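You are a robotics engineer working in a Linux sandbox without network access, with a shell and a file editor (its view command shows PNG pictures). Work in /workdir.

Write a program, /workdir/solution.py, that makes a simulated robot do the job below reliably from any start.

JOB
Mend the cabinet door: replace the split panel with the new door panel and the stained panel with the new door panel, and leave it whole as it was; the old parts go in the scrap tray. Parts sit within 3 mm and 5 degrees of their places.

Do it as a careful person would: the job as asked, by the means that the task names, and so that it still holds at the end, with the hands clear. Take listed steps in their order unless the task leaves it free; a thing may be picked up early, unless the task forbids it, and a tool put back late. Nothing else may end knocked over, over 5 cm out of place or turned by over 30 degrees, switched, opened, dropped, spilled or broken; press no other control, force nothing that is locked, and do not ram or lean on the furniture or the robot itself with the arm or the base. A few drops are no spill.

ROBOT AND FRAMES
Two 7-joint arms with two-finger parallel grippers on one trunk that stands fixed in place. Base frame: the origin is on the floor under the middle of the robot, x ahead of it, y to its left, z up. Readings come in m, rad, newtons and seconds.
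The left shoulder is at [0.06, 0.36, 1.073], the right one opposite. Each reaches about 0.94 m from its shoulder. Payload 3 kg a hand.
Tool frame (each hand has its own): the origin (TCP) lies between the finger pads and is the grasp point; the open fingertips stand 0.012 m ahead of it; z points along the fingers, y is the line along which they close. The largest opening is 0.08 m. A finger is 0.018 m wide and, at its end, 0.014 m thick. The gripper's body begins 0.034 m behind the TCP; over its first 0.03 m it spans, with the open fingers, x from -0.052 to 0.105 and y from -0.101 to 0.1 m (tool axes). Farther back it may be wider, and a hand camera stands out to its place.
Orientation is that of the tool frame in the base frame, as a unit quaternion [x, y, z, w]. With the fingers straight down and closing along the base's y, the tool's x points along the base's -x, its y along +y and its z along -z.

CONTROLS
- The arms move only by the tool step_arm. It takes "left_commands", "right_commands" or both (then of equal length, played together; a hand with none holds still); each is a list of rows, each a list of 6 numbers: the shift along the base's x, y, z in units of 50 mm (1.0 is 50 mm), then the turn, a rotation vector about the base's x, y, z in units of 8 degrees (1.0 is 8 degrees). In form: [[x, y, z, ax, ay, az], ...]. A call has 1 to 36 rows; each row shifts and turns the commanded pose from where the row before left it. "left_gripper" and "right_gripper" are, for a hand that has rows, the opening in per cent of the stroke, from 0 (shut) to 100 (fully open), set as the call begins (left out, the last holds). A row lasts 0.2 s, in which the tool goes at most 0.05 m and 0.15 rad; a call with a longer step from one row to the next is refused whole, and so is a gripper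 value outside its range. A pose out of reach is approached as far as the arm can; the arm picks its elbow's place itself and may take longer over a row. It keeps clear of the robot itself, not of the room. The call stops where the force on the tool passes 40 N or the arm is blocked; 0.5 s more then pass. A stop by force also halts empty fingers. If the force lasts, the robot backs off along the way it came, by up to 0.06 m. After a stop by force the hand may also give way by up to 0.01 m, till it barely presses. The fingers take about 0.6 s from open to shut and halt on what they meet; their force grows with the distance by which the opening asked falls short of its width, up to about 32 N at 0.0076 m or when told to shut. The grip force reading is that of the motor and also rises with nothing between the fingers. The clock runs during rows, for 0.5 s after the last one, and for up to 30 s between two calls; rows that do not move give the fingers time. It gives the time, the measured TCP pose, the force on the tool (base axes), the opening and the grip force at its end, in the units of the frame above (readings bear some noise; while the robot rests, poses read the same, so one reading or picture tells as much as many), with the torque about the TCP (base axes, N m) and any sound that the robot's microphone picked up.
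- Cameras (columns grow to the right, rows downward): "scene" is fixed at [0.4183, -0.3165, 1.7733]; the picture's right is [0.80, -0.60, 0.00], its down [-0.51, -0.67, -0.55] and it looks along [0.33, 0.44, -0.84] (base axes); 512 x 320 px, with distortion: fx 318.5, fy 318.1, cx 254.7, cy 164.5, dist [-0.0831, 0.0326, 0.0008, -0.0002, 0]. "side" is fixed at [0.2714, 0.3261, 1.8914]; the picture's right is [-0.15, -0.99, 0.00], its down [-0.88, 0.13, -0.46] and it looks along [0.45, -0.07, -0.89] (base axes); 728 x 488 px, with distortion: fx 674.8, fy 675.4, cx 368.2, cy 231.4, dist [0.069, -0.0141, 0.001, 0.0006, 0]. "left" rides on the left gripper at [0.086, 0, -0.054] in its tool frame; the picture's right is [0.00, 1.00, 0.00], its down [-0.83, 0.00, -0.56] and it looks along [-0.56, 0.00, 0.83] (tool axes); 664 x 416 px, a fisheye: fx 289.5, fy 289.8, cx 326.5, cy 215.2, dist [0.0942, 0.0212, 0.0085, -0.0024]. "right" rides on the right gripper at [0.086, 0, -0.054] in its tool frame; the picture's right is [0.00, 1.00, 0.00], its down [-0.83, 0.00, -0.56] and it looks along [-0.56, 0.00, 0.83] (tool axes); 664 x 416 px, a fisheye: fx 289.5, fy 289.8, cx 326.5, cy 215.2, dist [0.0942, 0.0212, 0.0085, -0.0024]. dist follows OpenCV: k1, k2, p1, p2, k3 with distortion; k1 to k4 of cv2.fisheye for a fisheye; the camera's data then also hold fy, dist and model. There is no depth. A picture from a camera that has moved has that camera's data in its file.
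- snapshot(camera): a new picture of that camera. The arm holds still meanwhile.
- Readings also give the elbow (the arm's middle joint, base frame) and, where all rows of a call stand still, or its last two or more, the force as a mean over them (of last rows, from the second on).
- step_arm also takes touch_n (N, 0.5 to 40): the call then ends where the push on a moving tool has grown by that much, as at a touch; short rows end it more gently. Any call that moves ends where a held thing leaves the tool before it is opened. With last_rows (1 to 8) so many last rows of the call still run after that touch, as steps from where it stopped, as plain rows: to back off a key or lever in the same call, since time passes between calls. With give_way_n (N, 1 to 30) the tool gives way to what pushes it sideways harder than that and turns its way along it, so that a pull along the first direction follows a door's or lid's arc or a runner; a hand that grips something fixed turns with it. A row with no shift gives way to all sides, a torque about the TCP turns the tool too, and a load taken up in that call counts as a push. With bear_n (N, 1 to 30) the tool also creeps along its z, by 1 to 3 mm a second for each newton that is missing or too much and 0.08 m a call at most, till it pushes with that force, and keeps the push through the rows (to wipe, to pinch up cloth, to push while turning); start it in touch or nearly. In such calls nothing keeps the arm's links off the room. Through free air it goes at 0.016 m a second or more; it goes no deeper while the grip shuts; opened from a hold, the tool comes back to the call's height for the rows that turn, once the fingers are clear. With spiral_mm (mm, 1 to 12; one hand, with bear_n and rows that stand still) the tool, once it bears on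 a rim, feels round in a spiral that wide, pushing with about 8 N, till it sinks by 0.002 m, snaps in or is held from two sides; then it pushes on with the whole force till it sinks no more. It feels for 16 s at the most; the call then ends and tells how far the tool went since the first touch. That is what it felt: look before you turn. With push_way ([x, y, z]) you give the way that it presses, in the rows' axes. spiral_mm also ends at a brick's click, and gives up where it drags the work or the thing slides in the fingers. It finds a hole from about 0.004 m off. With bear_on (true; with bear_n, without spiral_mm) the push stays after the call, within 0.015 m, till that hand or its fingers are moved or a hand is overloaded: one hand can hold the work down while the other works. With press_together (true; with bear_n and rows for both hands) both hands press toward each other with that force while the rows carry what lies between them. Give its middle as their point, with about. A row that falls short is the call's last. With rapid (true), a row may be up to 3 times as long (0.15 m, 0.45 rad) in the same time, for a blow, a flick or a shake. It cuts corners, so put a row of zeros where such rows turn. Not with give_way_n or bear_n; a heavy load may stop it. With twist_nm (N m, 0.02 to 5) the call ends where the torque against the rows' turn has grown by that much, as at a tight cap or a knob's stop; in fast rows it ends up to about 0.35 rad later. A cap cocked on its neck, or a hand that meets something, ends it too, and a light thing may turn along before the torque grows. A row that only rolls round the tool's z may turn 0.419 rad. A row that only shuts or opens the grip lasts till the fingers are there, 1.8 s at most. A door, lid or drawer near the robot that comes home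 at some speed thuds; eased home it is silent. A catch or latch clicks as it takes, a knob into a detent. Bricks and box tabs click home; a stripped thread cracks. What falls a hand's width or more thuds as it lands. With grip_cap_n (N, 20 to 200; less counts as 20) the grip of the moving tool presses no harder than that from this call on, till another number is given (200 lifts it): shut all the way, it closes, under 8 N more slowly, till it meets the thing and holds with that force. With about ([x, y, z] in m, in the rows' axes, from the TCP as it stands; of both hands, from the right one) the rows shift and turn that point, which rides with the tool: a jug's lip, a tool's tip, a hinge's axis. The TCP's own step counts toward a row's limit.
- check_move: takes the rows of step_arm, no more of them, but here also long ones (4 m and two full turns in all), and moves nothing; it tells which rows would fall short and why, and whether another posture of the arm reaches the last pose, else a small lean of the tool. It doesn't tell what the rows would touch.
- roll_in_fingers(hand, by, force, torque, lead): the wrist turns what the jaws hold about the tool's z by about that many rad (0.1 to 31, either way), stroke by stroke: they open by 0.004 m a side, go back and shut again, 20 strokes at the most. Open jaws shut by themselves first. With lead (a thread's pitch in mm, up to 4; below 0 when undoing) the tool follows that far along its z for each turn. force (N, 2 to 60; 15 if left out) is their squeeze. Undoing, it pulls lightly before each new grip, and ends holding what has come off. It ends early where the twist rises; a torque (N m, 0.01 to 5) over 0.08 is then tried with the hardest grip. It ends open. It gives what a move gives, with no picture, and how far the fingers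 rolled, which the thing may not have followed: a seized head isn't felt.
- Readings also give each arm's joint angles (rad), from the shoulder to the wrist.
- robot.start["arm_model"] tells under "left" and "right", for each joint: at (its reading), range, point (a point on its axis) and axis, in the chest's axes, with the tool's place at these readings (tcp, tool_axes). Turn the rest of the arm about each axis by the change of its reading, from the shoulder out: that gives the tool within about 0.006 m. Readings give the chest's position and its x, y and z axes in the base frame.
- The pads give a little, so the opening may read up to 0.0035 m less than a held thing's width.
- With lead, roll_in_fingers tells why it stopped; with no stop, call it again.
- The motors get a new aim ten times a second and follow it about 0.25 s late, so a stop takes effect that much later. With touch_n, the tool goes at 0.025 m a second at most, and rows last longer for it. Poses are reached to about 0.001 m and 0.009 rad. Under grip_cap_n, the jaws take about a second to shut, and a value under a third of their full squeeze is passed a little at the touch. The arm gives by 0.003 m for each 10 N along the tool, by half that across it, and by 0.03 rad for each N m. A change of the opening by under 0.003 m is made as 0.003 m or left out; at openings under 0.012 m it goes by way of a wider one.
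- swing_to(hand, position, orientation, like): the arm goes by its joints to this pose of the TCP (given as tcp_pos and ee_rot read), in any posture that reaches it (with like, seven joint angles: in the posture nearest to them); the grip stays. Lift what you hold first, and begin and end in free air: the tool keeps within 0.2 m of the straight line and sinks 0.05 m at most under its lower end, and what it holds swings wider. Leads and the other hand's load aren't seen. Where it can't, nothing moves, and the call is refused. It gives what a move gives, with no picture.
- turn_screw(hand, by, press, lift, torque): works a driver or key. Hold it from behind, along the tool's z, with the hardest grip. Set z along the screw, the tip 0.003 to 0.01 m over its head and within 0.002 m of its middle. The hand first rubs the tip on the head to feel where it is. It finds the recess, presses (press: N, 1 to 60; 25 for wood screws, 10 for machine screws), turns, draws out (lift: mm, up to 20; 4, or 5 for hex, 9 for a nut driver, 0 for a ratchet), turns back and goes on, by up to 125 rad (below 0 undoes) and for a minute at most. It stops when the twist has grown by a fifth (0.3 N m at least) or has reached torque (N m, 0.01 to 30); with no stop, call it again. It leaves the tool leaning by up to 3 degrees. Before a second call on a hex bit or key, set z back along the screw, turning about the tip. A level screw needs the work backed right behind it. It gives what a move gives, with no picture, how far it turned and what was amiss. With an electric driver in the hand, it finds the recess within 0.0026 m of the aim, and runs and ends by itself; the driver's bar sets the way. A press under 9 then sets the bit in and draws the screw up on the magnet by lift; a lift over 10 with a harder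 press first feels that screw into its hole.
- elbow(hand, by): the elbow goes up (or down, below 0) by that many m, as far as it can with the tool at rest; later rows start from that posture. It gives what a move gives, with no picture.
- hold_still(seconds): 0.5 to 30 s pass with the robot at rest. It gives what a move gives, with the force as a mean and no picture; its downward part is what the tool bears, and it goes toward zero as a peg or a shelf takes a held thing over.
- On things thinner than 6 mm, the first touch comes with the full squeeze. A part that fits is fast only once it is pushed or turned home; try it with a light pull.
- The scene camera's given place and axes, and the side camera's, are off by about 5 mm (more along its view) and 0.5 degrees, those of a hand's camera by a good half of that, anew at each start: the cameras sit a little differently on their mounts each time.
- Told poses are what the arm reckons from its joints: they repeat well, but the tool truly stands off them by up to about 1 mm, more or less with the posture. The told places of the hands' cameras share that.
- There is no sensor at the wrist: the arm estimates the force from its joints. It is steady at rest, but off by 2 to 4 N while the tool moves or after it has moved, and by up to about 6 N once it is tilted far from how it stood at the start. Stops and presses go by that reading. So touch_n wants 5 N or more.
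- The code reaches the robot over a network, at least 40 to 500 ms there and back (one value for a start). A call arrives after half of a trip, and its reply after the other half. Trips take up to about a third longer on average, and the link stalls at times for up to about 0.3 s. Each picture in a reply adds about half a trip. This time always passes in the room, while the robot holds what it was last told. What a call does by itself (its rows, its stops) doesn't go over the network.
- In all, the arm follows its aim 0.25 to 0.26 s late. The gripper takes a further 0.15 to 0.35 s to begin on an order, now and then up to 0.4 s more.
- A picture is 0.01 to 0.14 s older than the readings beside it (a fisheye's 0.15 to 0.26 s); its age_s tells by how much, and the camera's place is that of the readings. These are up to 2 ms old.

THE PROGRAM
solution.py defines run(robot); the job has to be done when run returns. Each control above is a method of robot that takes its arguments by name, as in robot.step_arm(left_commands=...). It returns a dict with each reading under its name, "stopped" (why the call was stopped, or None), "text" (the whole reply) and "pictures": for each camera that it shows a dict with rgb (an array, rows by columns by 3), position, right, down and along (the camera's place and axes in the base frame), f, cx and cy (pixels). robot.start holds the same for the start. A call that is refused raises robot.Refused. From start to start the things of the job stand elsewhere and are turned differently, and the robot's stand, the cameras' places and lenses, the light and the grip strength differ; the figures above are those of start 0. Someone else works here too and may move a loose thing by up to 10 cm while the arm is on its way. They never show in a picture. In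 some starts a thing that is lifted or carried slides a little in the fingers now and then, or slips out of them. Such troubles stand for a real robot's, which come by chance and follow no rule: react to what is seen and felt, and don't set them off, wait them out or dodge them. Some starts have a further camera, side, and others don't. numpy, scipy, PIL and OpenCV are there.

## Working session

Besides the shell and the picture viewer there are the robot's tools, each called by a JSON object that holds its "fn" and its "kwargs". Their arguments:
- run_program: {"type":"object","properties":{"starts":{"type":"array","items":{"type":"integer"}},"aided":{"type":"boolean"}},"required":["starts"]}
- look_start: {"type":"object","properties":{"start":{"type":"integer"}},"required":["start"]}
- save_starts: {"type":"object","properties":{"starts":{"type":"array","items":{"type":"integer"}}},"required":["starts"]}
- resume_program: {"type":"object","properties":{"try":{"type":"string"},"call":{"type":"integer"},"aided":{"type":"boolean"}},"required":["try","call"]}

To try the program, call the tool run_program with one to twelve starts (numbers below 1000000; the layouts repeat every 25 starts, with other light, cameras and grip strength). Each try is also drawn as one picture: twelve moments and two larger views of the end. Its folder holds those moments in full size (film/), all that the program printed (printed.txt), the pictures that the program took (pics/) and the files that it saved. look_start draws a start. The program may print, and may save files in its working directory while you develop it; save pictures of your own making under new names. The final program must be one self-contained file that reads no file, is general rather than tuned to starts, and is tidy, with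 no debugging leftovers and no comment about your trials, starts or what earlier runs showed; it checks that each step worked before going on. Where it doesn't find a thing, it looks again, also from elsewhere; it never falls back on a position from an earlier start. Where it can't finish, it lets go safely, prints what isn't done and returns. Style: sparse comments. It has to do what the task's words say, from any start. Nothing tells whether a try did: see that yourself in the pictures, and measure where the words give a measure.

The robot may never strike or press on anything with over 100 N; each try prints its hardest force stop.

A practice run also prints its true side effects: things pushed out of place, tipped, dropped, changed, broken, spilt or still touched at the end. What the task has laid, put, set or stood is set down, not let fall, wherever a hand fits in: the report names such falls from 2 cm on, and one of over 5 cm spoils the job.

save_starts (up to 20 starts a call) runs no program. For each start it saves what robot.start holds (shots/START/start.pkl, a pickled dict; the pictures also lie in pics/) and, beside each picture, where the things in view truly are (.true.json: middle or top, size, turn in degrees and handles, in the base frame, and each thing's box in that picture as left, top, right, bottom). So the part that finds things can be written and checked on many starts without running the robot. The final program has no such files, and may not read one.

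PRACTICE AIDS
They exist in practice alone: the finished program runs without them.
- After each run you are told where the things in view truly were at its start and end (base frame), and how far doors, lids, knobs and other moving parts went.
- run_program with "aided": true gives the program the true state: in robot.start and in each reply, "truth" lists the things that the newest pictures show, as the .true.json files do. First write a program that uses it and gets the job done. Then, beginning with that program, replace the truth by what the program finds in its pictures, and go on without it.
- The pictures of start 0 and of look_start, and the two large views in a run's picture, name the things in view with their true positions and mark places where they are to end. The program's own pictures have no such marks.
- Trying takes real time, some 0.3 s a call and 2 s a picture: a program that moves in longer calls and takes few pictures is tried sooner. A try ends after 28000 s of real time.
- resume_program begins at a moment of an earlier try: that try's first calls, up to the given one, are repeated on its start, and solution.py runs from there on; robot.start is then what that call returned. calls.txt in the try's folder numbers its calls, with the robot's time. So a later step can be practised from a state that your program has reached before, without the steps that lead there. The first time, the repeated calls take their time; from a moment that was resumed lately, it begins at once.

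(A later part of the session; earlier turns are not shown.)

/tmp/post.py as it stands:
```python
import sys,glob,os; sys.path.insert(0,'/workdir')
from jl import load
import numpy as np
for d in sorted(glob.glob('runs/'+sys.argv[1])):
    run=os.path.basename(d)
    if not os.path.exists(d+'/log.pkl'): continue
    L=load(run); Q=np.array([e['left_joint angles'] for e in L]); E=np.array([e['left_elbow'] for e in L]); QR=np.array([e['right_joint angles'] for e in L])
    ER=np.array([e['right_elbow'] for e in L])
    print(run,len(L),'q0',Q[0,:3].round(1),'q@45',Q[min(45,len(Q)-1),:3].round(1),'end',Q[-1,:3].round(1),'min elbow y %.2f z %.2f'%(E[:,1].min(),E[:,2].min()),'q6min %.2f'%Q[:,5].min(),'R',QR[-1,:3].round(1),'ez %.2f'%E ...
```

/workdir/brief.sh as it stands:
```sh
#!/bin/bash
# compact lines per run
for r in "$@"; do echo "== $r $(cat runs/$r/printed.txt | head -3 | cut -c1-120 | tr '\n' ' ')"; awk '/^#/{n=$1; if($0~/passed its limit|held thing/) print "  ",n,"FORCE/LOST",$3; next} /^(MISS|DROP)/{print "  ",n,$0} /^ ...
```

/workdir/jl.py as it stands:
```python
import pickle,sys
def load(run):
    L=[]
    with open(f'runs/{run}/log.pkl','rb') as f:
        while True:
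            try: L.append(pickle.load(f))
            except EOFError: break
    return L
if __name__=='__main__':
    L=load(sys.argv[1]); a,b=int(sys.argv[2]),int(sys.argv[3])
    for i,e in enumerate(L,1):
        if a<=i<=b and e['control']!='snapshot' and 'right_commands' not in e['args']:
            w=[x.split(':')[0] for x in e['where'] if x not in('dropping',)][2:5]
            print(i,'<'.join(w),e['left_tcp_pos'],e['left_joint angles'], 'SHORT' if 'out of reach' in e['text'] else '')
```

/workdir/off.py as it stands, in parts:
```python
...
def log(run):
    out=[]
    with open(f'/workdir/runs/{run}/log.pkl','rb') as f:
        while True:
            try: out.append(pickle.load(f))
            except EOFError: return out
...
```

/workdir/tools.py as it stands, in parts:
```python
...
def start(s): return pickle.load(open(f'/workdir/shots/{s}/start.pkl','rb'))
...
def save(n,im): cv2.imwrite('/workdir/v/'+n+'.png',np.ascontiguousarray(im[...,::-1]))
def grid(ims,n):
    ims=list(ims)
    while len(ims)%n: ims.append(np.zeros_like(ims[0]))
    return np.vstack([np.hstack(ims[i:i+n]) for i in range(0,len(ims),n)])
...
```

{"fn": "run_program", "kwargs": {"starts": [62,1,2,3,4,5], "aided": true}}

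```text
start 62: the program ran to its end; ended at 609 s after 250 calls; force stops 0; side effects: none; picture: runs/057_start62/film.png
truly, at the start (base frame, m): door rail middle [0.71, 0.29, 0.911], turned -90.0 degrees; door panel middle [0.71, 0.595, 0.802], turned -112.0 degrees; door panel middle [0.766, 0.573, 0.802], turned -112.0 degrees; door panel middle [0.71, 0.189, 0.841], turned -90.0 degrees; walnut peg middle [0.7, 0.449, 0.911], turned -90.0 degrees; walnut peg middle [0.7, 0.131, 0.911], turned -90.0 degrees; split panel middle [0.71, 0.391, 0.841], turned -90.0 degrees; stained panel middle [0.71, 0.29, 0.841], turned -90.0 degrees; scrap tray inside top [0.739, -0.066, 0.746], turned -80.0 degrees
truly, at the end (base frame, m): door rail middle [0.709, 0.289, 0.911], turned 90.0 degrees; door panel middle [0.71, 0.39, 0.841], turned -90.0 degrees; door panel middle [0.71, 0.289, 0.841], turned -90.0 degrees; door panel middle [0.71, 0.188, 0.841], turned -90.0 degrees; walnut peg middle [0.7, 0.448, 0.911], turned -90.0 degrees; walnut peg middle [0.7, 0.13, 0.911], turned -90.0 degrees; split panel middle [0.75, -0.017, 0.752], turned 99.0 degrees; stained panel middle [0.773, -0.091, 0.754], turned -80.0 degrees; scrap tray inside top [0.739, -0.066, 0.746], turned -80.0 degrees; panelled door frame middle [0.71, 0.289, 0.842], turned -90.0 degrees; panel stand middle [0.738, 0.584, 0.764], turned -112.0 degrees

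start 1: the program ran to its end; ended at 689 s after 288 calls; force stops 0; side effects: none; picture: runs/057_start1/film.png
truly, at the start (base frame, m): door rail middle [0.71, 0.29, 0.911], turned -90.0 degrees; door panel middle [0.723, 0.619, 0.802], turned -105.0 degrees; door panel middle [0.781, 0.603, 0.802], turned -105.0 degrees; door panel middle [0.71, 0.189, 0.841], turned -90.0 degrees; walnut peg middle [0.7, 0.449, 0.911], turned -90.0 degrees; walnut peg middle [0.7, 0.131, 0.911], turned -90.0 degrees; split panel middle [0.71, 0.391, 0.841], turned -90.0 degrees; stained panel middle [0.71, 0.29, 0.841], turned -90.0 degrees; scrap tray inside top [0.72, -0.099, 0.746], turned -108.0 degrees; scrap tray middle [0.72, -0.099, 0.757], turned -108.0 degrees
truly, at the end (base frame, m): door rail middle [0.71, 0.289, 0.911], turned -90.0 degrees; door panel middle [0.71, 0.39, 0.841], turned -90.0 degrees; door panel middle [0.709, 0.289, 0.841], turned -90.0 degrees; door panel middle [0.71, 0.188, 0.841], turned -90.0 degrees; walnut peg middle [0.7, 0.448, 0.911], turned -90.0 degrees; walnut peg middle [0.7, 0.13, 0.911], turned -90.0 degrees; split panel middle [0.752, -0.06, 0.752], turned 71.0 degrees; stained panel middle [0.738, -0.136, 0.754], turned -109.0 degrees; scrap tray inside top [0.72, -0.099, 0.746], turned -108.0 degrees; panelled door frame middle [0.71, 0.289, 0.842], turned -90.0 degrees; panel stand middle [0.752, 0.611, 0.764], turned -106.0 degrees

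start 2: the program ran to its end; ended at 558 s after 228 calls; force stops 0; side effects: none; picture: runs/057_start2/film.png
truly, at the start (base frame, m): door rail middle [0.71, 0.29, 0.911], turned -90.0 degrees; door panel middle [0.688, 0.573, 0.802], turned -105.0 degrees; door panel middle [0.746, 0.557, 0.802], turned -105.0 degrees; door panel middle [0.71, 0.189, 0.841], turned -90.0 degrees; walnut peg middle [0.7, 0.449, 0.911], turned -90.0 degrees; walnut peg middle [0.7, 0.131, 0.911], turned -90.0 degrees; split panel middle [0.71, 0.391, 0.841], turned -90.0 degrees; stained panel middle [0.71, 0.29, 0.841], turned -90.0 degrees; scrap tray inside top [0.702, -0.037, 0.746], turned -107.0 degrees; scrap tray middle [0.702, -0.037, 0.757], turned -107.0 degrees; panelled door frame middle [0.71, 0.29, 0.842], turned -90.0 degrees; leaflet middle [0.958, -0.017, 0.873], turned -90.0 degrees
truly, at the end (base frame, m): door rail middle [0.71, 0.289, 0.911], turned -90.0 degrees; door panel middle [0.71, 0.391, 0.841], turned -90.0 degrees; door panel middle [0.71, 0.29, 0.841], turned -90.0 degrees; door panel middle [0.71, 0.188, 0.841], turned -90.0 degrees; walnut peg middle [0.7, 0.448, 0.911], turned -90.0 degrees; walnut peg middle [0.7, 0.13, 0.911], turned -90.0 degrees; split panel middle [0.719, -0.042, 0.752], turned 70.0 degrees; stained panel middle [0.715, -0.098, 0.759], turned -107.0 degrees; scrap tray inside top [0.702, -0.037, 0.746], turned -107.0 degrees; panelled door frame middle [0.71, 0.289, 0.842], turned -90.0 degrees; panel stand middle [0.717, 0.565, 0.764], turned -105.0 degrees; scrap tray middle [0.702, -0.037, 0.757], turned -107.0 degrees

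start 3: the program ran to its end; ended at 567 s after 240 calls; force stops 0; side effects: none; picture: runs/057_start3/film.png
truly, at the start (base frame, m): door rail middle [0.71, 0.29, 0.911], turned -90.0 degrees; door panel middle [0.685, 0.587, 0.802], turned -69.0 degrees; door panel middle [0.741, 0.609, 0.802], turned -69.0 degrees; door panel middle [0.71, 0.189, 0.841], turned -90.0 degrees; walnut peg middle [0.7, 0.449, 0.911], turned -90.0 degrees; walnut peg middle [0.7, 0.131, 0.911], turned -90.0 degrees; split panel middle [0.71, 0.391, 0.841], turned -90.0 degrees; stained panel middle [0.71, 0.29, 0.841], turned -90.0 degrees; scrap tray inside top [0.712, -0.067, 0.746], turned -117.0 degrees; scrap tray middle [0.712, -0.067, 0.757], turned -117.0 degrees; panelled door frame middle [0.71, 0.29, 0.842], turned -90.0 degrees
truly, at the end (base frame, m): door rail middle [0.71, 0.289, 0.911], turned -90.0 degrees; door panel middle [0.709, 0.39, 0.841], turned -90.0 degrees; door panel middle [0.71, 0.29, 0.841], turned -90.0 degrees; door panel middle [0.71, 0.188, 0.841], turned -90.0 degrees; walnut peg middle [0.7, 0.448, 0.911], turned -90.0 degrees; walnut peg middle [0.7, 0.13, 0.911], turned -90.0 degrees; split panel middle [0.756, -0.039, 0.752], turned 61.0 degrees; stained panel middle [0.725, -0.106, 0.755], turned -118.0 degrees; scrap tray inside top [0.712, -0.067, 0.746], turned -117.0 degrees; panelled door frame middle [0.71, 0.289, 0.842], turned -90.0 degrees; panel stand middle [0.713, 0.598, 0.764], turned -69.0 degrees

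start 4: the program ran to its end; ended at 847 s after 299 calls; force stops 1, the hardest at 40 N; side effects: none; picture: runs/057_start4/film.png
truly, at the start (base frame, m): door rail middle [0.71, 0.24, 0.911], turned -90.0 degrees; door panel middle [0.631, 0.537, 0.802], turned -119.0 degrees; door panel middle [0.684, 0.509, 0.802], turned -119.0 degrees; door panel middle [0.71, 0.139, 0.841], turned -90.0 degrees; walnut peg middle [0.7, 0.399, 0.911], turned -90.0 degrees; walnut peg middle [0.7, 0.081, 0.911], turned -90.0 degrees; split panel middle [0.71, 0.341, 0.841], turned -90.0 degrees; stained panel middle [0.71, 0.24, 0.841], turned -90.0 degrees; scrap tray inside top [0.745, -0.09, 0.746], turned -82.0 degrees
truly, at the end (base frame, m): door rail middle [0.71, 0.24, 0.911], turned -90.0 degrees; door panel middle [0.71, 0.342, 0.841], turned -90.0 degrees; door panel middle [0.71, 0.241, 0.841], turned -90.0 degrees; door panel middle [0.71, 0.139, 0.841], turned -90.0 degrees; walnut peg middle [0.7, 0.4, 0.911], turned -90.0 degrees; walnut peg middle [0.7, 0.081, 0.911], turned -89.0 degrees; split panel middle [0.771, -0.088, 0.752], turned 94.0 degrees; stained panel middle [0.77, -0.055, 0.763], turned -82.0 degrees; scrap tray inside top [0.745, -0.09, 0.746], turned -82.0 degrees; panelled door frame middle [0.71, 0.241, 0.842], turned -90.0 degrees; panel stand middle [0.657, 0.523, 0.764], turned -119.0 degrees

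start 5: the program ran to its end; ended at 570 s after 229 calls; force stops 0; side effects: none; picture: runs/057_start5/film.png
truly, at the start (base frame, m): door rail middle [0.71, 0.29, 0.911], turned -90.0 degrees; door panel middle [0.639, 0.554, 0.802], turned -78.0 degrees; door panel middle [0.698, 0.566, 0.802], turned -78.0 degrees; door panel middle [0.71, 0.189, 0.841], turned -90.0 degrees; walnut peg middle [0.7, 0.449, 0.911], turned -90.0 degrees; walnut peg middle [0.7, 0.131, 0.911], turned -90.0 degrees; split panel middle [0.71, 0.391, 0.841], turned -90.0 degrees; stained panel middle [0.71, 0.29, 0.841], turned -90.0 degrees; scrap tray inside top [0.789, -0.047, 0.746], turned -75.0 degrees; panel stand middle [0.668, 0.56, 0.764], turned -78.0 degrees; panelled door frame middle [0.71, 0.29, 0.842], turned -90.0 degrees
truly, at the end (base frame, m): door rail middle [0.71, 0.289, 0.911], turned -90.0 degrees; door panel middle [0.71, 0.39, 0.841], turned -90.0 degrees; door panel middle [0.71, 0.289, 0.841], turned -90.0 degrees; door panel middle [0.71, 0.188, 0.841], turned -90.0 degrees; walnut peg middle [0.7, 0.448, 0.911], turned -90.0 degrees; walnut peg middle [0.7, 0.13, 0.911], turned -90.0 degrees; split panel middle [0.809, -0.041, 0.752], turned 100.0 degrees; stained panel middle [0.801, 0.015, 0.758], turned -78.0 degrees; scrap tray inside top [0.789, -0.047, 0.746], turned -75.0 degrees; panelled door frame middle [0.71, 0.289, 0.842], turned -90.0 degrees; panel stand middle [0.669, 0.56, 0.764], turned -78.0 degrees
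```

```bash
cd /workdir; cp -r src bak/v4c; ./brief.sh 057_start62 057_start1 057_start2 057_start3 057_start4 057_start5; python3 /tmp/post.py '057_*'
```

```text
== 057_start62 
 #155 DROP put the rail back [0.6972, 0.2909, 0.9791] 0.0
 #156 MISS fit_rail a part slipped out of the fingers
 #161 locate red 3 0.9 [599.2 301.1 750.3 5.5 -88.2 5.5]
 pegs 0.1 -0.0 F -4.8 T 0.1 T -0.7 F 0.4 | short -0.4 2.1 0.1 2.2 -0.2 | min gauge 0.71 match 0.77 set 0.83 seated 0.76
== 057_start1 
 #102 MISS fit_panel a new panel is not down in its seat
 #166 MISS fit_panel a new panel is not down in its seat
 #185 MISS fit_panel a new panel is not down in its seat
 #213 DROP put the rail back [0.5865, 0.2869, 0.9648] 0.0
 #214 MISS fit_rail a part slipped out of the fingers
 #220 locate red 3 0.87 [586. 287.6 761.1 -0.3 0.4 -0.5]
 pegs 0.1 0.5 T -0.4 F -0.1 F -4.0 T 0.7 | short 0.5 1.3 0.2 0.5 0.7 0.5 0.1 -0.2 | min gauge 0.65 match 0.69 set 0.58 seated 0.47
== 057_start2 
 #154 DROP put the rail back [0.5867, 0.2902, 0.9774] 0.0
 #155 MISS fit_rail a part slipped out of the fingers
 #160 locate red 3 0.91 [587.6 290.7 760. -0.1 0.1 -0.9]
 pegs 0.3 0.0 F -1.5 T 0.2 F -2.9 T 0.4 | short 0.2 2.0 0.0 1.6 0.2 | min gauge 0.67 match 0.77 set 0.81 seated 0.76
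== 057_start3 
 #100 MISS fit_panel the part caught on its way in
 #166 DROP put the rail back [0.5876, 0.2882, 0.9642] 0.0
 #167 MISS fit_rail a part slipped out of the fingers
 #172 locate red 3 0.9 [588.1 290.2 760.4 0. -0.2 -0.4]
 pegs 0.1 0.2 F -4.6 T 0.1 F -2.4 T 0.3 | short -0.1 7.8 0.9 -0.4 0.7 0.4 | min gauge 0.59 match 0.8 set 0.61 seated 0.76
== 057_start4 
 #154 DROP put the rail back [0.711, 0.2412, 0.979] 0.0
 #155 MISS fit_rail a part slipped out of the fingers
 #161 locate red 3 0.91 [674.6 241.2 801.6 0. -0.2 -0.4]
 #175 locate red 3 0.92 [674.8 240.8 802.3 0.1 -0.4 -0.3]
 #189 locate red 3 0.92 [675. 241.3 801.7 -0. -0.2 -0.4]
 #202 locate red 3 0.9 [676.2 237.4 801.7 0.1 -0.2 -1. ]
 #209 FORCE/LOST move:612<drag:1317<retrieve:1454
 #216 locate red 3 0.91 [676.5 236.3 802. 0.1 -0.4 -0.9]
 pegs 0.1 -0.1 F -1.0 T 0.2 F -4.6 T 0.3 | short 0.6 2.0 0.4 2.1 -0.8 | min gauge 0.73 match 0.8 set 0.83 seated 0.76
== 057_start5 
 #155 DROP put the rail back [0.5876, 0.2897, 0.9799] 0.0
 #156 MISS fit_rail a part slipped out of the fingers
 #161 locate red 3 0.9 [589.5 290.5 760.2 -0.1 0.4 -0.7]
 pegs 0.3 0.1 T -0.9 F 0.2 F -4.5 T 0.2 | short 0.4 1.6 -0.3 1.5 0.9 | min gauge 0.63 match 0.81 set 0.67 seated 0.76
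057_start1 288 q0 [-0.1 -0.7 -0. ] q@45 [-0.5  0.5  0.7] end [ 0.4 -0.1 -0.3] min elbow y 0.17 z 1.16 q6min 0.12 R [ 0.1 -1.1  0.2] ez 1.30
057_start2 228 q0 [-0.4 -0.5 -0. ] q@45 [-0.5  0.5  0.7] end [ 0.4 -0.1 -0.3] min elbow y 0.17 z 1.20 q6min 0.12 R [ 0.1 -1.   0.2] ez 1.30
057_start3 240 q0 [-0.2 -0.6 -0. ] q@45 [-0.5  0.5  0.7] end [-0.  -0.1  0.1] min elbow y 0.22 z 1.18 q6min 0.13 R [ 0.1 -1.   0.2] ez 1.30
057_start4 299 q0 [-0.1 -0.6 -0. ] q@45 [-0.5  0.6  0.8] end [ 1.  -0.1 -0.9] min elbow y 0.04 z 0.99 q6min -0.56 R [ 0.2 -1.   0.1] ez 1.30
057_start5 229 q0 [-0.4 -0.5 -0. ] q@45 [-0.5  0.5  0.7] end [ 0.5 -0.1 -0.4] min elbow y 0.17 z 1.13 q6min 0.13 R [ 0.1 -1.   0.2] ez 1.30
057_start62 250 q0 [-1.2 -0.4 -0. ] q@45 [-0.5  0.5  0.7] end [ 0.4 -0.1 -0.3] min elbow y 0.18 z 1.14 q6min 0.12 R [ 0.2 -1.   0.1] ez 1.30
```

```bash
cd /workdir && python3 - <<'E'
import glob,pickle,numpy as np
for s in [62]+list(range(900,919)):
    S=pickle.load(open(f'shots/{s}/start.pkl','rb')); print(s,s%25,np.round(S['left_tcp_pos'],2),np.round(S['right_tcp_pos'],2),np.round(S['left_ee_rot'],1),np.round(S['left_joint angles'],1)[:3],np.round(S['right_joint angles'],1)[:3])
E
head -8 runs/057_start62/log.txt | cut -c1-200
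```

```text
62 12 [0.23 0.75 1.07] [ 0.41 -0.03  1.11] [0. 1. 0. 0.] [-1.2 -0.4 -0. ] [ 0.6 -0.2  0.2]
900 0 [0.43 0.51 1.12] [ 0.48 -0.03  1.15] [ 0.  1.  0. -0.] [-0.3 -0.5 -0. ] [ 0.6 -0.1  0.1]
901 1 [0.23 0.75 1.08] [0.6  0.01 1.11] [0. 1. 0. 0.] [-1.1 -0.4 -0. ] [0.5 0.3 0.1]
902 2 [0.22 0.75 1.07] [ 0.55 -0.03  1.13] [0. 1. 0. 0.] [-1.2 -0.4 -0. ] [0.5 0.1 0.1]
903 3 [0.4  0.37 1.12] [0.48 0.03 1.17] [0. 1. 0. 0.] [ 0.  -0.7 -0. ] [0.7 0.  0.1]
904 4 [0.38 0.39 1.11] [0.48 0.02 1.14] [ 0.  1.  0. -0.] [-0.  -0.8 -0. ] [0.6 0.  0.1]
905 5 [0.39 0.49 1.11] [0.33 0.03 1.13] [ 0.  1.  0. -0.] [-0.4 -0.6  0. ] [ 0.8 -0.3  0.1]
906 6 [0.4  0.49 1.1 ] [0.41 0.04 1.08] [ 0.  1.  0. -0.] [-0.4 -0.6  0. ] [ 0.8 -0.1  0.1]
907 7 [0.34 0.44 1.13] [0.63 0.03 1.08] [0. 1. 0. 0.] [-0.2 -0.9 -0. ] [0.5 0.4 0.1]
908 8 [0.45 0.41 1.13] [ 0.62 -0.01  1.1 ] [0. 1. 0. 0.] [-0.1 -0.5  0. ] [0.5 0.3 0.1]
909 9 [0.49 0.39 1.08] [ 0.48 -0.01  1.07] [ 0.  1.  0. -0.] [-0.1 -0.4  0. ] [0.6 0.  0.1]
910 10 [0.41 0.31 1.18] [ 0.54 -0.01  1.17] [0. 1. 0. 0.] [ 0.1 -0.7  0.1] [0.6 0.1 0.1]
911 11 [0.23 0.75 1.08] [0.33 0.04 1.17] [0. 1. 0. 0.] [-1.1 -0.4 -0. ] [ 0.8 -0.3  0.1]
912 12 [0.49 0.46 1.18] [0.54 0.04 1.09] [0. 1. 0. 0.] [-0.2 -0.4 -0. ] [0.6 0.2 0.1]
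913 13 [0.4  0.44 1.11] [ 0.6  -0.04  1.15] [0. 1. 0. 0.] [-0.2 -0.7 -0. ] [0.5 0.2 0.1]
914 14 [0.35 0.46 1.14] [0.41 0.04 1.09] [0. 1. 0. 0.] [-0.3 -0.8 -0. ] [ 0.7 -0.1  0.1]
915 15 [0.38 0.38 1.13] [0.6  0.05 1.11] [0. 1. 0. 0.] [-0.  -0.8 -0.1] [0.6 0.4 0.1]
916 16 [0.48 0.46 1.14] [0.62 0.   1.08] [0. 1. 0. 0.] [-0.2 -0.4 -0. ] [0.5 0.3 0.1]
917 17 [0.37 0.38 1.16] [0.56 0.06 1.17] [-0.  1. -0. -0.] [ 0.  -0.8 -0.1] [0.6 0.3 0.1]
918 18 [0.36 0.38 1.16] [ 0.52 -0.04  1.16] [-0.  1.  0.  0.] [ 0.  -0.8 -0. ] [ 0.5 -0.   0.1]
#1 2s swing:637<calibrate:852<survey:972 r [0.3601, -0.2601, 1.12] F [1.4, 2.0, 0.7] g 0.0801
#2 3s move:612<travel:623<swing:641 r [0.3599, -0.26, 1.1201] F [1.3, 0.7, 0.4] g 0.0801
#3 6s swing:637<find_door:841<calibrate:853 l [0.5503, 0.2999, 1.0795] F [0.6, 0.1, 0.4] g 0.0801
#4 7s move:612<travel:623<swing:641 l [0.5496, 0.3005, 1.0808] F [0.9, -0.4, -0.3] g 0.0801
#6 11s move:612<travel:623<go:791 l [0.5906, 0.2894, 1.0025] F [0.8, 1.1, -1.3] g 0.0801
#8 15s move:612<travel:623<go:791 l [0.661, 0.209, 1.0125] F [-0.4, -0.7, -0.7] g 0.0801
#10 22s move:612<travel:623<go:791 l [0.7106, 0.29, 1.012] F [0.3, -0.5, -0.8] g 0.0801
#12 24s move:612<travel:623<go:791 l [0.66, 0.3701, 1.0117] F [1.1, -0.7, -0.7] g 0.0801
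```

```bash
cd /workdir && grep -n "seated\|^MISS\|^marks\|^calib\|^gauge\|^match" runs/057_start1/log.txt | sed 's/  */ /g' | cut -c1-150 | head -70; cat pv.py
```

```text
9:calib 0.89
14:marks [0.079 0.39 0. ] door [709.9 289.2 841.2 0. 0. 0.2] mounts [ 3.6 -1.8 8.8 -0.2 -0.4 0.1] [ 0.8 1. 1.7 -1. 0.1 0.2]
16:match red 1 1.3 0.1
24:gauge 0.7 [ 0.1 -0.1 -0.3 -0. -1. 0.1]
29:match set 0.86 [-0.9 2.6 -0.1 0. 0. 0.3]
31:match red 1 1.7 0.1
39:gauge 0.69 [-0.3 -0.2 -0.3 0. -0.4 -0.1]
44:match set 0.82 [-0.2 2.4 -0.1 0. 0. -0.3]
46:match red 1 1.5 0.0
53:gauge 0.76 [-0.1 0.2 1. -0.4 -0.1 -0.3]
58:match set 0.92 [ 0. -3.5 -0.1 0. 0. -0.1]
60:match red 1 0.6 0.0
68:gauge 0.72 [ 0.2 0.9 0.9 0.4 0. -0. ]
71:match red 0.9 2.6 0.0
77:match tray 0.9 2.3 0.1
88:match tray 0.58 [-1.9 2.2 -2.1 1.8 2.8 3. ]
91:match tan 0.69 2.0 0.3
100:gauge 0.74 [ 0.2 0.4 2.2 0.9 0.1 -0. ]
110:seated 0.69 [ 0. 0. -4.1 0.3 -0. -0. ]
111:MISS fit_panel a new panel is not down in its seat
113:match red 1 0.8 0.1
123:gauge 0.68 [ 0.2 0. 4.9 0.1 0. -0. ]
134:seated 0.47 [ 0. 0. -2.6 2.2 0. 0. ]
136:match red 1 2.0 0.0
144:gauge 0.82 [-0. 0.9 0.6 -0.2 -0.1 -0.3]
146:match red 0.9 0.3 0.0
152:match tray 0.8 1.5 0.3
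163:match tray 0.65 [-0.3 3.3 -3.6 -1.3 -0.3 -0.8]
165:match tan 0.78 0.9 0.0
174:gauge 0.78 [ 0. 2. 1.7 -0.5 0. -0.3]
182:seated 0.74 [ 0. -0. -4.4 -0.3 -0. -0. ]
183:MISS fit_panel a new panel is not down in its seat
185:match red 1 1.5 0.0
195:gauge 0.8 [-0. 0. 4.5 -0.1 -0.1 -0.3]
203:seated 0.72 [ 0. -0. -4.1 -0.2 -0. -0. ]
204:MISS fit_panel a new panel is not down in its seat
206:match red 1 1.3 0.0
215:gauge 0.83 [-0.1 0.2 4.1 -0.2 -0.1 -0.3]
223:seated 0.72 [ 0. -0.1 -1. -0.4 -0. -0. ]
225:match red 0.93 0.8 0.1
236:MISS fit_rail a part slipped out of the fingers
243:match red 0.91 3.2 0.1
252:gauge 0.77 [-0. -0.8 -0.7 0. -0.1 -0.3]
259:gauge 0.77 [-0.1 0.1 -0.3 -0.2 -0.1 -0.1]
264:seated 0.86 [ 0. 0. -0.1 -0.1 -0. -0. ]
266:match brown 0.82 0.5 0.3
273:gauge 0.65 [ 0.2 -0.2 -1.1 -0. 0.4 -0.1]
292:match brown 0.81 0.5 0.2
299:gauge 0.65 [ 0.4 -0.2 0.3 -0. 0.1 -0. ]
318:marks [0. 0. 0.]
"pv.py RUN x0 y0 x1 y1 zoom cols [first last]: crops of all snapshots of the last run (rotated 180)"
import sys,os; from off import *
run=sys.argv[1]; run=sorted(os.listdir('runs'))[-1] if run=='-' else run
x0,y0,x1,y1=map(int,sys.argv[2:6]); z=float(sys.argv[6]); n=int(sys.argv[7])
ims=[]
for e in log(run):
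    if e['control']=='snapshot':
        im=list(e['pictures'].values())[0]['rgb'][y0:y1,x0:x1][::-1,::-1]
        ims.append(cv2.resize((255*(im/255.)**.7).astype(np.uint8),None,fx=z,fy=z,interpolation=cv2.INTER_CUBIC))
if len(sys.argv)>8: ims=ims[int(sys.argv[8]):int(sys.argv[9])]
save('a',grid(ims,n)); print(len(ims))
```

```bash
cd /workdir && cat src/b_vision.py
```

```text
# ---------------------------------------------------------------- pictures

BENCH_RGB = np.array([105.0, 127.0, 102.0])
WOODS = ["pale", "jig", "tan", "tray"]
# Backdrops that a colour cannot be told from; "" is the floor.
ALIKE = {"red": ["red", "brown"], "brown": ["red", "brown"], "bench": WOODS + ["red", "brown"], "pale": WOODS + [""]}
METRIC = np.repeat([0.001, np.pi / 180], 3)


def above(value, limit, width):
    return np.clip(0.5 + (value - limit) / (2 * width), 0, 1)


def likeness(rgb, colour):
    """How much balanced pixels look like a material, from 0 to 1."""
    r, g, b = np.moveaxis(np.log(rgb + 4), -1, 0)
    rg, gb, light = r - g, g - b, rgb[..., 1] / BENCH_RGB[1]
    if colour == "bench":
        return above(-rg, 0.06, 0.04) * above(gb, 0.07, 0.04)
    if colour == "red":
        return above(rg, 0.37, 0.06) * above(gb + 0.4 * np.minimum(light, 1), 0.53, 0.06)
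    if colour == "brown":
        shade = np.maximum(0.5 - light, 0)
        return (above(rg + 0.3 * shade, 0.13, 0.06) * above(0.3 * shade - gb, -0.40, 0.06)
                * above(rg - gb + 0.9 * shade, -0.09, 0.05) * above(-light, -0.85, 0.1))
    if colour == "pale":
        return above(rg, -0.03, 0.04) * above(-rg - gb, -0.5, 0.06) * above(gb, 0.08, 0.05) * above(light, 0.5, 0.1)
    if colour == "tan":
        return above(rg + gb, 0.5, 0.06) * above(-rg, -0.39, 0.05) * above(gb - rg, 0.05, 0.05)
    if colour == "wood":
        return above(rg, -0.03, 0.04) * above(-rg, -0.39, 0.05) * above(gb, 0.08, 0.05) * above(light, 0.45, 0.1)
    if colour == "tray":
        return above(rg, -0.07, 0.04) * above(-rg, -0.24, 0.05) * above(light, 0.6, 0.15)
    return above(-light, -0.62, 0.15) * above(-np.hypot(rg, gb), -0.2, 0.06)


class View:
    """A hand camera's picture, with both hands as they stood."""

    def __init__(self, picture, mount, gap, others):
        self.picture, self.mount, self.others = picture, mount, others
        self.told = shift(*picture["position"])
        self.told[:3, :3] = Rotation.from_matrix(
            np.column_stack([picture[k] for k in ("right", "down", "along")])).as_matrix()
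        self.tool = self.told @ inv(CAMERA)
        self.hands = hand_things(self.tool, gap)
        raw = cv2.GaussianBlur(np.asarray(picture["rgb"], np.float32), (0, 0), 0.7)
        self.size = np.array(raw.shape[1::-1])
        bench = raw[likeness(raw, "bench") > 0.9]
        gain = BENCH_RGB / np.median(bench, axis=0) if len(bench) > 3000 else np.ones(3)
        self.rgb = raw * gain.astype(np.float32)
        self.maps = {}

    @property
    def pose(self):
        return self.told @ self.mount.pose

    def _radius(self, angle):
        return angle * np.polyval(np.r_[self.picture["dist"][::-1], 1], angle ** 2)

    def pixels(self, local):
        c = self.picture
        r = np.hypot(local[..., 0], local[..., 1]) + 1e-12
        scale = self._radius(np.minimum(np.arctan2(r, local[..., 2]), 1.5)) / r
        return np.stack([c["cx"] + c["f"] * scale * local[..., 0], c["cy"] + c["fy"] * scale * local[..., 1]], -1)

    def project(self, points):
        return self.pixels(carry(inv(self.pose), points))

    def rays(self, pixels):
        c = self.picture
        xy = (pixels - [c["cx"], c["cy"]]) / [c["f"], c["fy"]]
        table = np.linspace(0, 1.5, 600)
        angle = np.interp(np.linalg.norm(xy, axis=-1), self._radius(table), table)[..., None]
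        return np.concatenate([unit(xy) * np.sin(angle), np.cos(angle)], -1) @ self.pose[:3, :3].T

    def covers(self, pixels, margin=0):
        c = self.picture
        return (((pixels > margin) & (pixels < self.size - 1 - margin)).all(-1)
                & (np.linalg.norm(pixels - [c["cx"], c["cy"]], axis=-1) < 1.15 * c["f"]))

    def sample(self, pixels):
        return cv2.remap(self.rgb, pixels.astype(np.float32), None, cv2.INTER_LINEAR, borderMode=cv2.BORDER_REPLICATE)

    def map(self, colour):
        if colour not in self.maps:
            self.maps[colour] = likeness(self.rgb, colour)
        return self.maps[colour]

    def backdrop(self, things):
        """For every third pixel, the range and the colour of the known thing that it shows."""
        rows, columns = (np.arange(1, n + 2, 3) for n in self.size[::-1])
        found = cast(self.pose[:3, 3], self.rays(lattice(rows, columns)[:, ::-1]), self.hands + self.others + things)
        return [a.reshape(len(rows), -1) for a in found]

    def outline(self, thing, scene):
        """Points of a thing's visible outline, in its own axes, with their outward normals in the picture."""
        edges = np.concatenate([s.edges for s in thing.solids])
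        eye = carry(inv(thing.pose), self.pose[:3, 3])
        facing = np.einsum("nkj,nj->nk", edges[:, 2:], eye - edges[:, 0]) > 0
        edges = edges[facing[:, 0] != facing[:, 1]]
        at, ahead, out = (self.project(carry(thing.pose, edges[:, 0] + d))
                          for d in (0, 1e-4 * edges[:, 1], 1e-4 * (edges[:, 2] + edges[:, 3])))
        normals = unit(ahead - at)[:, ::-1] * [1, -1]
        normals *= np.sign(np.sum(normals * (out - at), 1))[:, None]
        keep = self.covers(at, 4)
        points, at, normals = edges[keep, 0], at[keep], normals[keep]
        things = [t for t in self.hands + self.others + scene if t is not thing] + [thing]
        rays = self.rays(np.r_[at - 1.5 * normals, at + 2 * normals, at + 0.3 * normals])
        ranges, colours = (a.reshape(3, -1) for a in cast(self.pose[:3, 3], rays, things))
        own, reach = thing.solids[0].colour, np.linalg.norm(points - eye, axis=1)
        keep = (colours[0] == own) & (colours[1:] != own).all(0) & (ranges[1:] > reach - 0.003).all(0)
        return points[keep], normals[keep]

    def borders(self, pixels, normals, colour, reach):
        """Where, along each normal, the colour ends; and whether such a place was found."""
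        steps = np.arange(-reach - 2.5, reach + 2.6, 0.5)
        line = pixels[:, None] + steps[:, None] * normals[:, None]
        aside = 1.2 * normals[:, None, ::-1] * [1, -1]
        rgb = (self.sample(line - aside) + self.sample(line) + self.sample(line + aside)) / 3
        own = likeness(rgb, colour)
        slope = np.linalg.norm(rgb[:, 2:] - rgb[:, :-2], axis=-1)
        before, peak, after = slope[:, 3:-5], slope[:, 4:-4], slope[:, 5:-3]
        change = np.maximum(own[:, 2:-8], own[:, :-10]) - np.minimum(own[:, 8:-2], own[:, 10:])
        if colour == "pale":  # On other pale wood a panel shows by being lighter.
            light = np.log(rgb.sum(-1) + 1)
            change = np.maximum(change, own[:, :-10] * np.clip(4 * (light[:, 2:-8] - light[:, 8:-2]), 0, 0.5))
        strong = np.minimum(4 + 0.1 * rgb[:, 5:-5].mean(-1), 15)
        merit = np.minimum(peak / strong, 1) * change * (peak >= before) * (peak > after) * (peak > 3)
        best = (merit * np.exp(-0.7 * (steps[5:-5] / reach) ** 2)).argmax(1)
        a, b, c, merit = (m[np.arange(len(best)), best] for m in (before, peak, after, merit))
        return steps[5:-5][best] + 0.25 * np.clip((a - c) / (a - 2 * b + c - 1e-9), -1, 1), merit > 0.15


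def fit(pairs, free, scene, reaches=(8, 5, 3, 2, 2)):
    """Move the free things (and camera mounts) till the outlines match the pictures.

    pairs lists (view, thing); free gives each movable a spread (mm and degrees, own axes).
    Returns, for each pair, how many outline points matched and how many were in view.
    """
    movers = list(free)
    first = [m.pose for m in movers]
    spread = np.concatenate([free[m] * METRIC for m in movers])
    x = np.zeros(len(spread))

    def place(x):
        for mover, pose, six in zip(movers, first, (x * spread).reshape(-1, 6)):
            mover.pose = pose @ nudge(six)

    for reach in reaches:
        marks, tally = [], []
        for view, thing in pairs:
            points, normals = view.outline(thing, scene)
            if len(points):
                at = view.project(carry(thing.pose, points))
                offsets, found = view.borders(at, normals, thing.solids[0].colour, reach)
                marks.append((view, thing, points[found], normals[found], (np.sum(at * normals, 1) + offsets)[found]))
            tally.append((np.sum(found & (abs(offsets) < 1.2)) if len(points) else 0, len(points)))
        if not marks:
            break

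        def misses(x):
            place(x)
            return np.concatenate([np.sum(v.project(carry(t.pose, p)) * n, 1) - goal for v, t, p, n, goal in marks])

        miss = misses(x)
        slopes = np.column_stack([(misses(x + d) - miss) / 0.01 if s else 0 * miss
                                  for d, s in zip(0.01 * np.eye(len(x)), spread)])
        step = np.zeros(len(x))
        for scale in (reach, reach / 2, reach / 3, reach / 4):
            weighted = slopes.T / (1 + ((miss + slopes @ step) / scale) ** 2) ** 2 / 2
            step = -np.linalg.solve(weighted @ slopes + np.eye(len(x)), weighted @ miss + x)
        x = x + step
        place(x)
    return np.array(tally)


def agreement(views, limits, pattern, poses):
    """How well the pictures bear a pattern out at each pose, from -1 to 1.

    A pattern lists (points, colour, sign): the points should, or should not, show that colour.
    limits give, for each view and colour, how far off a point may lie and still tell something.
    """
    scores = []
    for points, colour, sign in pattern:
        world = points @ poses[:, :3, :3].transpose(0, 2, 1) + poses[:, None, :3, 3]
        total, count = 0, 0.15 * len(points)
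        for view, limit in zip(views, limits):
            local = carry(inv(view.pose), world)
            pixels = view.pixels(local)
            u, v = np.moveaxis(np.clip(pixels.round(), 0, view.size - 1).astype(int), -1, 0)
            seen = view.covers(pixels) & (np.linalg.norm(local, axis=-1) < limit[colour][v // 3, u // 3])
            total = total + (seen * (2 * view.map(colour)[v, u] - 1)).sum(1)
            count = count + seen.sum(1)
        scores.append(sign * total / count)
    return (np.mean(scores, 0) + np.min(scores, 0)) / 2


def search(views, scene, pattern, spots, turns, spread, floor=0.0, count=3):
    """The best few distinct poses for a pattern, from spots and turns that lie about spread (mm, degrees) apart."""
    limits = []
    for ranges, colours in (view.backdrop(scene) for view in views):
        limits.append({c: minimum_filter(np.where(np.isin(colours, ALIKE.get(c, WOODS)), 0, ranges + 0.008), 3)
                       for _, c, _ in pattern})

    def rate(pattern, poses):
        sunk = np.maximum(floor - (poses[:, 2, :3] @ pattern[0][0].T).min(1) - poses[:, 2, 3], 0)
        return np.concatenate([agreement(views, limits, pattern, part)
                               for part in np.array_split(poses, len(poses) // 2000 + 1)]) - 20 * sunk

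    points, colour, _ = pattern[0]
    poses = np.tile(np.eye(4), (len(spots), 1, 1))
    poses[:, :3, 3] = spots
    scores = rate([(points[np.argsort(np.linalg.norm(points[:, :2], axis=1))[:5]], colour, 1)], poses)
    keep = np.argsort(-scores)[:np.clip(np.sum(scores > -0.6), 1, 120000 // len(turns))]
    poses = (poses[keep, None] @ np.array(turns)).reshape(-1, 4, 4)
    scores = rate(pattern, poses)

    def near(poses, pose, scale):
        gaps = abs(poses - pose)
        return ((gaps[..., :3, 3].max(-1) < scale * spread[0] / 1000)
                & (gaps[..., :3, :3].max((-1, -2)) < scale * np.radians(spread[5])))

    found, chance = [], np.random.default_rng(0)
    for _ in range(count + 5):
        pose = poses[scores.argmax()]
        scores[near(poses, pose, 1.5)] = -2
        for scale in np.geomspace(0.6, 0.08, 9):
            steps = np.r_[np.zeros((1, 6)), chance.normal(0, scale, (120, 6))] * spread * METRIC
            trials = np.tile(pose, (len(steps), 1, 1))
            trials[:, :3, :3] = Rotation.from_rotvec(steps[:, 3:]).as_matrix() @ pose[:3, :3]
            trials[:, :3, 3] += steps[:, :3]
            trial = rate(pattern, trials)
            pose = trials[trial.argmax()]
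        found.append((trial.max(), pose))
    distinct = []
    for score, pose in sorted(found, key=lambda f: -f[0]):
        if score > 0.3 and not any(near(other, pose, 1) for other in distinct):
            distinct.append(pose)
    return distinct[:count]


def mesh(x, y, z):
    return lattice(*[np.linspace(*span) if isinstance(span, tuple) else span for span in (x, y, z)])


def ring(x, y, z, count=9):
    along = np.linspace(-1, 1, count)
    return np.r_[lattice((-x, x), along * y, z), lattice(along * x, (-y, y), z)]


DOOR_PATTERN = [
    (np.r_[mesh(0, (-0.165, 0.165, 12), [-0.068, 0.069]), mesh(0, [-0.159, -0.05, 0.05, 0.159], (-0.04, 0.04, 4))], "red", 1),
    (mesh(0, np.add.outer([-PITCH, 0, PITCH], [-0.02, 0.02]).ravel(), (-0.025, 0.025, 3)), "red", -1),
    (np.r_[mesh(0, [-0.2, 0.2], (-0.06, 0.08, 6)), mesh(0.02, (-0.17, 0.17, 10), 0.108)], "red", -1)]
TRAY_PATTERN = [(np.r_[mesh((-0.06, 0.06, 3), (-0.075, 0.075, 3), 0.01), ring(0.082, 0.1, 0.028, 6)], "tray", 1),
                (ring(0.112, 0.13, 0.02), "bench", 1)]
STAND_PATTERN = [(mesh([-0.047, -0.012, 0.012, 0.047], (-0.047, 0.047, 5), [0.01, 0.042]), "wood", 1),
                 (np.r_[ring(0.075, 0.075, 0.01), ring(0.1, 0.1, 0.01, 5)], "bench", 1)]
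PEG_PATTERN = [(np.r_[mesh((-0.015, -0.003, 3), (-0.004, 0.004, 3), 0), mesh((0.004, 0.017, 5), 0, 0)], "brown", 1),
               (np.r_[mesh((-0.016, 0.02, 6), [-0.013, 0.013], 0), mesh((0.012, 0.02, 3), [-0.008, 0.008], 0),
                      mesh([-0.029, 0.028], (-0.005, 0.005, 3), 0)], "brown", -1)]
RAIL_PATTERN = [(mesh(0, (-0.172, 0.172, 25), 0), "red", 1),
                (np.r_[mesh([-0.04, 0.04], (-0.17, 0.17, 6), 0), mesh([-0.004, 0.004], [-0.205, -0.195, 0.195, 0.205], 0)], "red", -1)]
PANEL_PATTERN = [(mesh((-0.048, 0.048, 5), (-0.037, 0.037, 5), 0), "pale", 1), (ring(0.066, 0.054, 0, 6), "pale", -1)]


def turns(headings, axis="x", angles=(0,), spins=(0,)):
    return [turn("z", h) @ turn(axis, a) @ turn("z", s) for h, a, s in product(headings, angles, spins)]


# For each kind of thing: its pattern, the turns and the spread to search by, and its poses in the pattern's axes.
SEARCHES = [
    (TRAY, TRAY_PATTERN, turns(range(-90, 90, 10)), (15, 15, 0, 0, 0, 10), [np.eye(4)]),
    (STAND, STAND_PATTERN, turns(range(-45, 45, 10)), (15, 15, 0, 0, 0, 10), turns((0, 90))),
    (PEG, PEG_PATTERN, turns(range(0, 360, 20)), (4, 4, 0, 0, 0, 20), [np.eye(4)]),
    (RAIL, RAIL_PATTERN, turns(range(-90, 90, 5), "x", range(-30, 31, 6)), (12, 12, 12, 4, 4, 5),
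     turns([0], "y", range(0, 360, 45))),
    (PANEL, PANEL_PATTERN, turns(range(0, 180, 15)) + turns(range(0, 360, 20), "y", range(18, 91, 18), range(0, 180, 45)),
     (14, 14, 14, 15, 15, 18), [turn("y", 90)])]


MARKED = 0.03


def marking(view, panel):
    """The share of a panel's face that is darker than the wood beside it."""
    face = mesh(-0.006, (-0.028, 0.028, 57), (-0.036, 0.036, 73))
    light = view.sample(view.project(carry(panel.pose, face)).reshape(57, 73, 2)).sum(-1)
    beside = np.minimum(np.maximum.accumulate(light), np.maximum.accumulate(light[::-1])[::-1])
    return np.mean(light < 0.85 * beside)
```

```bash
cd /workdir && sed -n 1,200p off.py | grep -n "^def " ; grep -h "^marks.*mounts" runs/0{1,2,3,4,5}*_start1/log.txt | cut -c1-170; python3 - <<'E'
from off import *
L=log('057_start1')
ims=[]
for i in (101,102,165,166,184,185):
    e=L[i-1]
    if e['control']=='snapshot':
        im=list(e['pictures'].values())[0]['rgb'][::-1,::-1][60:330,150:510]
        ims.append(cv2.resize(im,None,fx=1.6,fy=1.6,interpolation=cv2.INTER_CUBIC)); print(i)
save('a',grid(ims,2))
E
```

```text
5:def lib(*parts):
10:def log(run):
18:def views(G,run,L=None,use_mounts=False):
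26:def true_scene(G,s):
31:def overlay(G,v,things,scene=(),z=2,crop=None,flip=True,gam=0.8,borders=0):
47:def truth_things(G,s):
60:def zoom(G,v,P,things,scene=(),r=66,size=450,borders=0):
65:def job(s,G=None):
85:def replay(run,upto=10**6,hooks={},own=True,notes=None):
98:def state(run,call):
105:def job_at(run,call,G=None):
115:def plan_map(G,J,ways=()):
121:def replay_exp(run,upto=10**6,own=True,notes=True):
132:def hunt_views(G,J,run,which=None):
marks [np.float64(0.07570295602018745), np.float64(0.3987022350396539), np.float64(0.0)] door [709.8 289.2 840.6   0.    0.    0.3] mounts [ 3.6 -1.6  8.7 -0.1 -0.4 -0. ]
marks [np.float64(0.07738524393174717), np.float64(0.39581831290555153), np.float64(0.0)] door [709.9 289.1 841.1   0.    0.    0.1] mounts [ 4.1 -1.4  8.9 -0.1 -0.5  0.1
marks [0.078 0.391 0.   ] door [709.8 289.1 841.    0.    0.    0.3] mounts [ 3.4 -1.7  8.7 -0.2 -0.3  0. ] [ 0.8  1.   1.7 -1.   0.1  0.2]
marks [0.078 0.389 0.   ] door [709.9 289.1 841.1   0.    0.    0.3] mounts [ 3.9 -1.6  8.7 -0.1 -0.4  0.1] [ 0.8  1.   1.7 -1.   0.1  0.2]
marks [0.079 0.39  0.   ] door [709.9 289.2 841.2   0.    0.    0.2] mounts [ 3.6 -1.8  8.8 -0.2 -0.4  0.1] [ 0.8  1.   1.7 -1.   0.1  0.2]grep: runs/02*_start1/log.txt: No such file or directory
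grep: runs/03*_start1/log.txt: No such file or directory
Traceback (most recent call last):
  File "<stdin>", line 9, in <module>
  File "/workdir/tools.py", line 33, in grid
    return np.vstack([np.hstack(ims[i:i+n]) for i in range(0,len(ims),n)])
           ~~~~~~~~~^^^^^^^^^^^^^^^^^^^^^^^^^^^^^^^^^^^^^^^^^^^^^^^^^^^^^^
ValueError: need at least one array to concatenate
```

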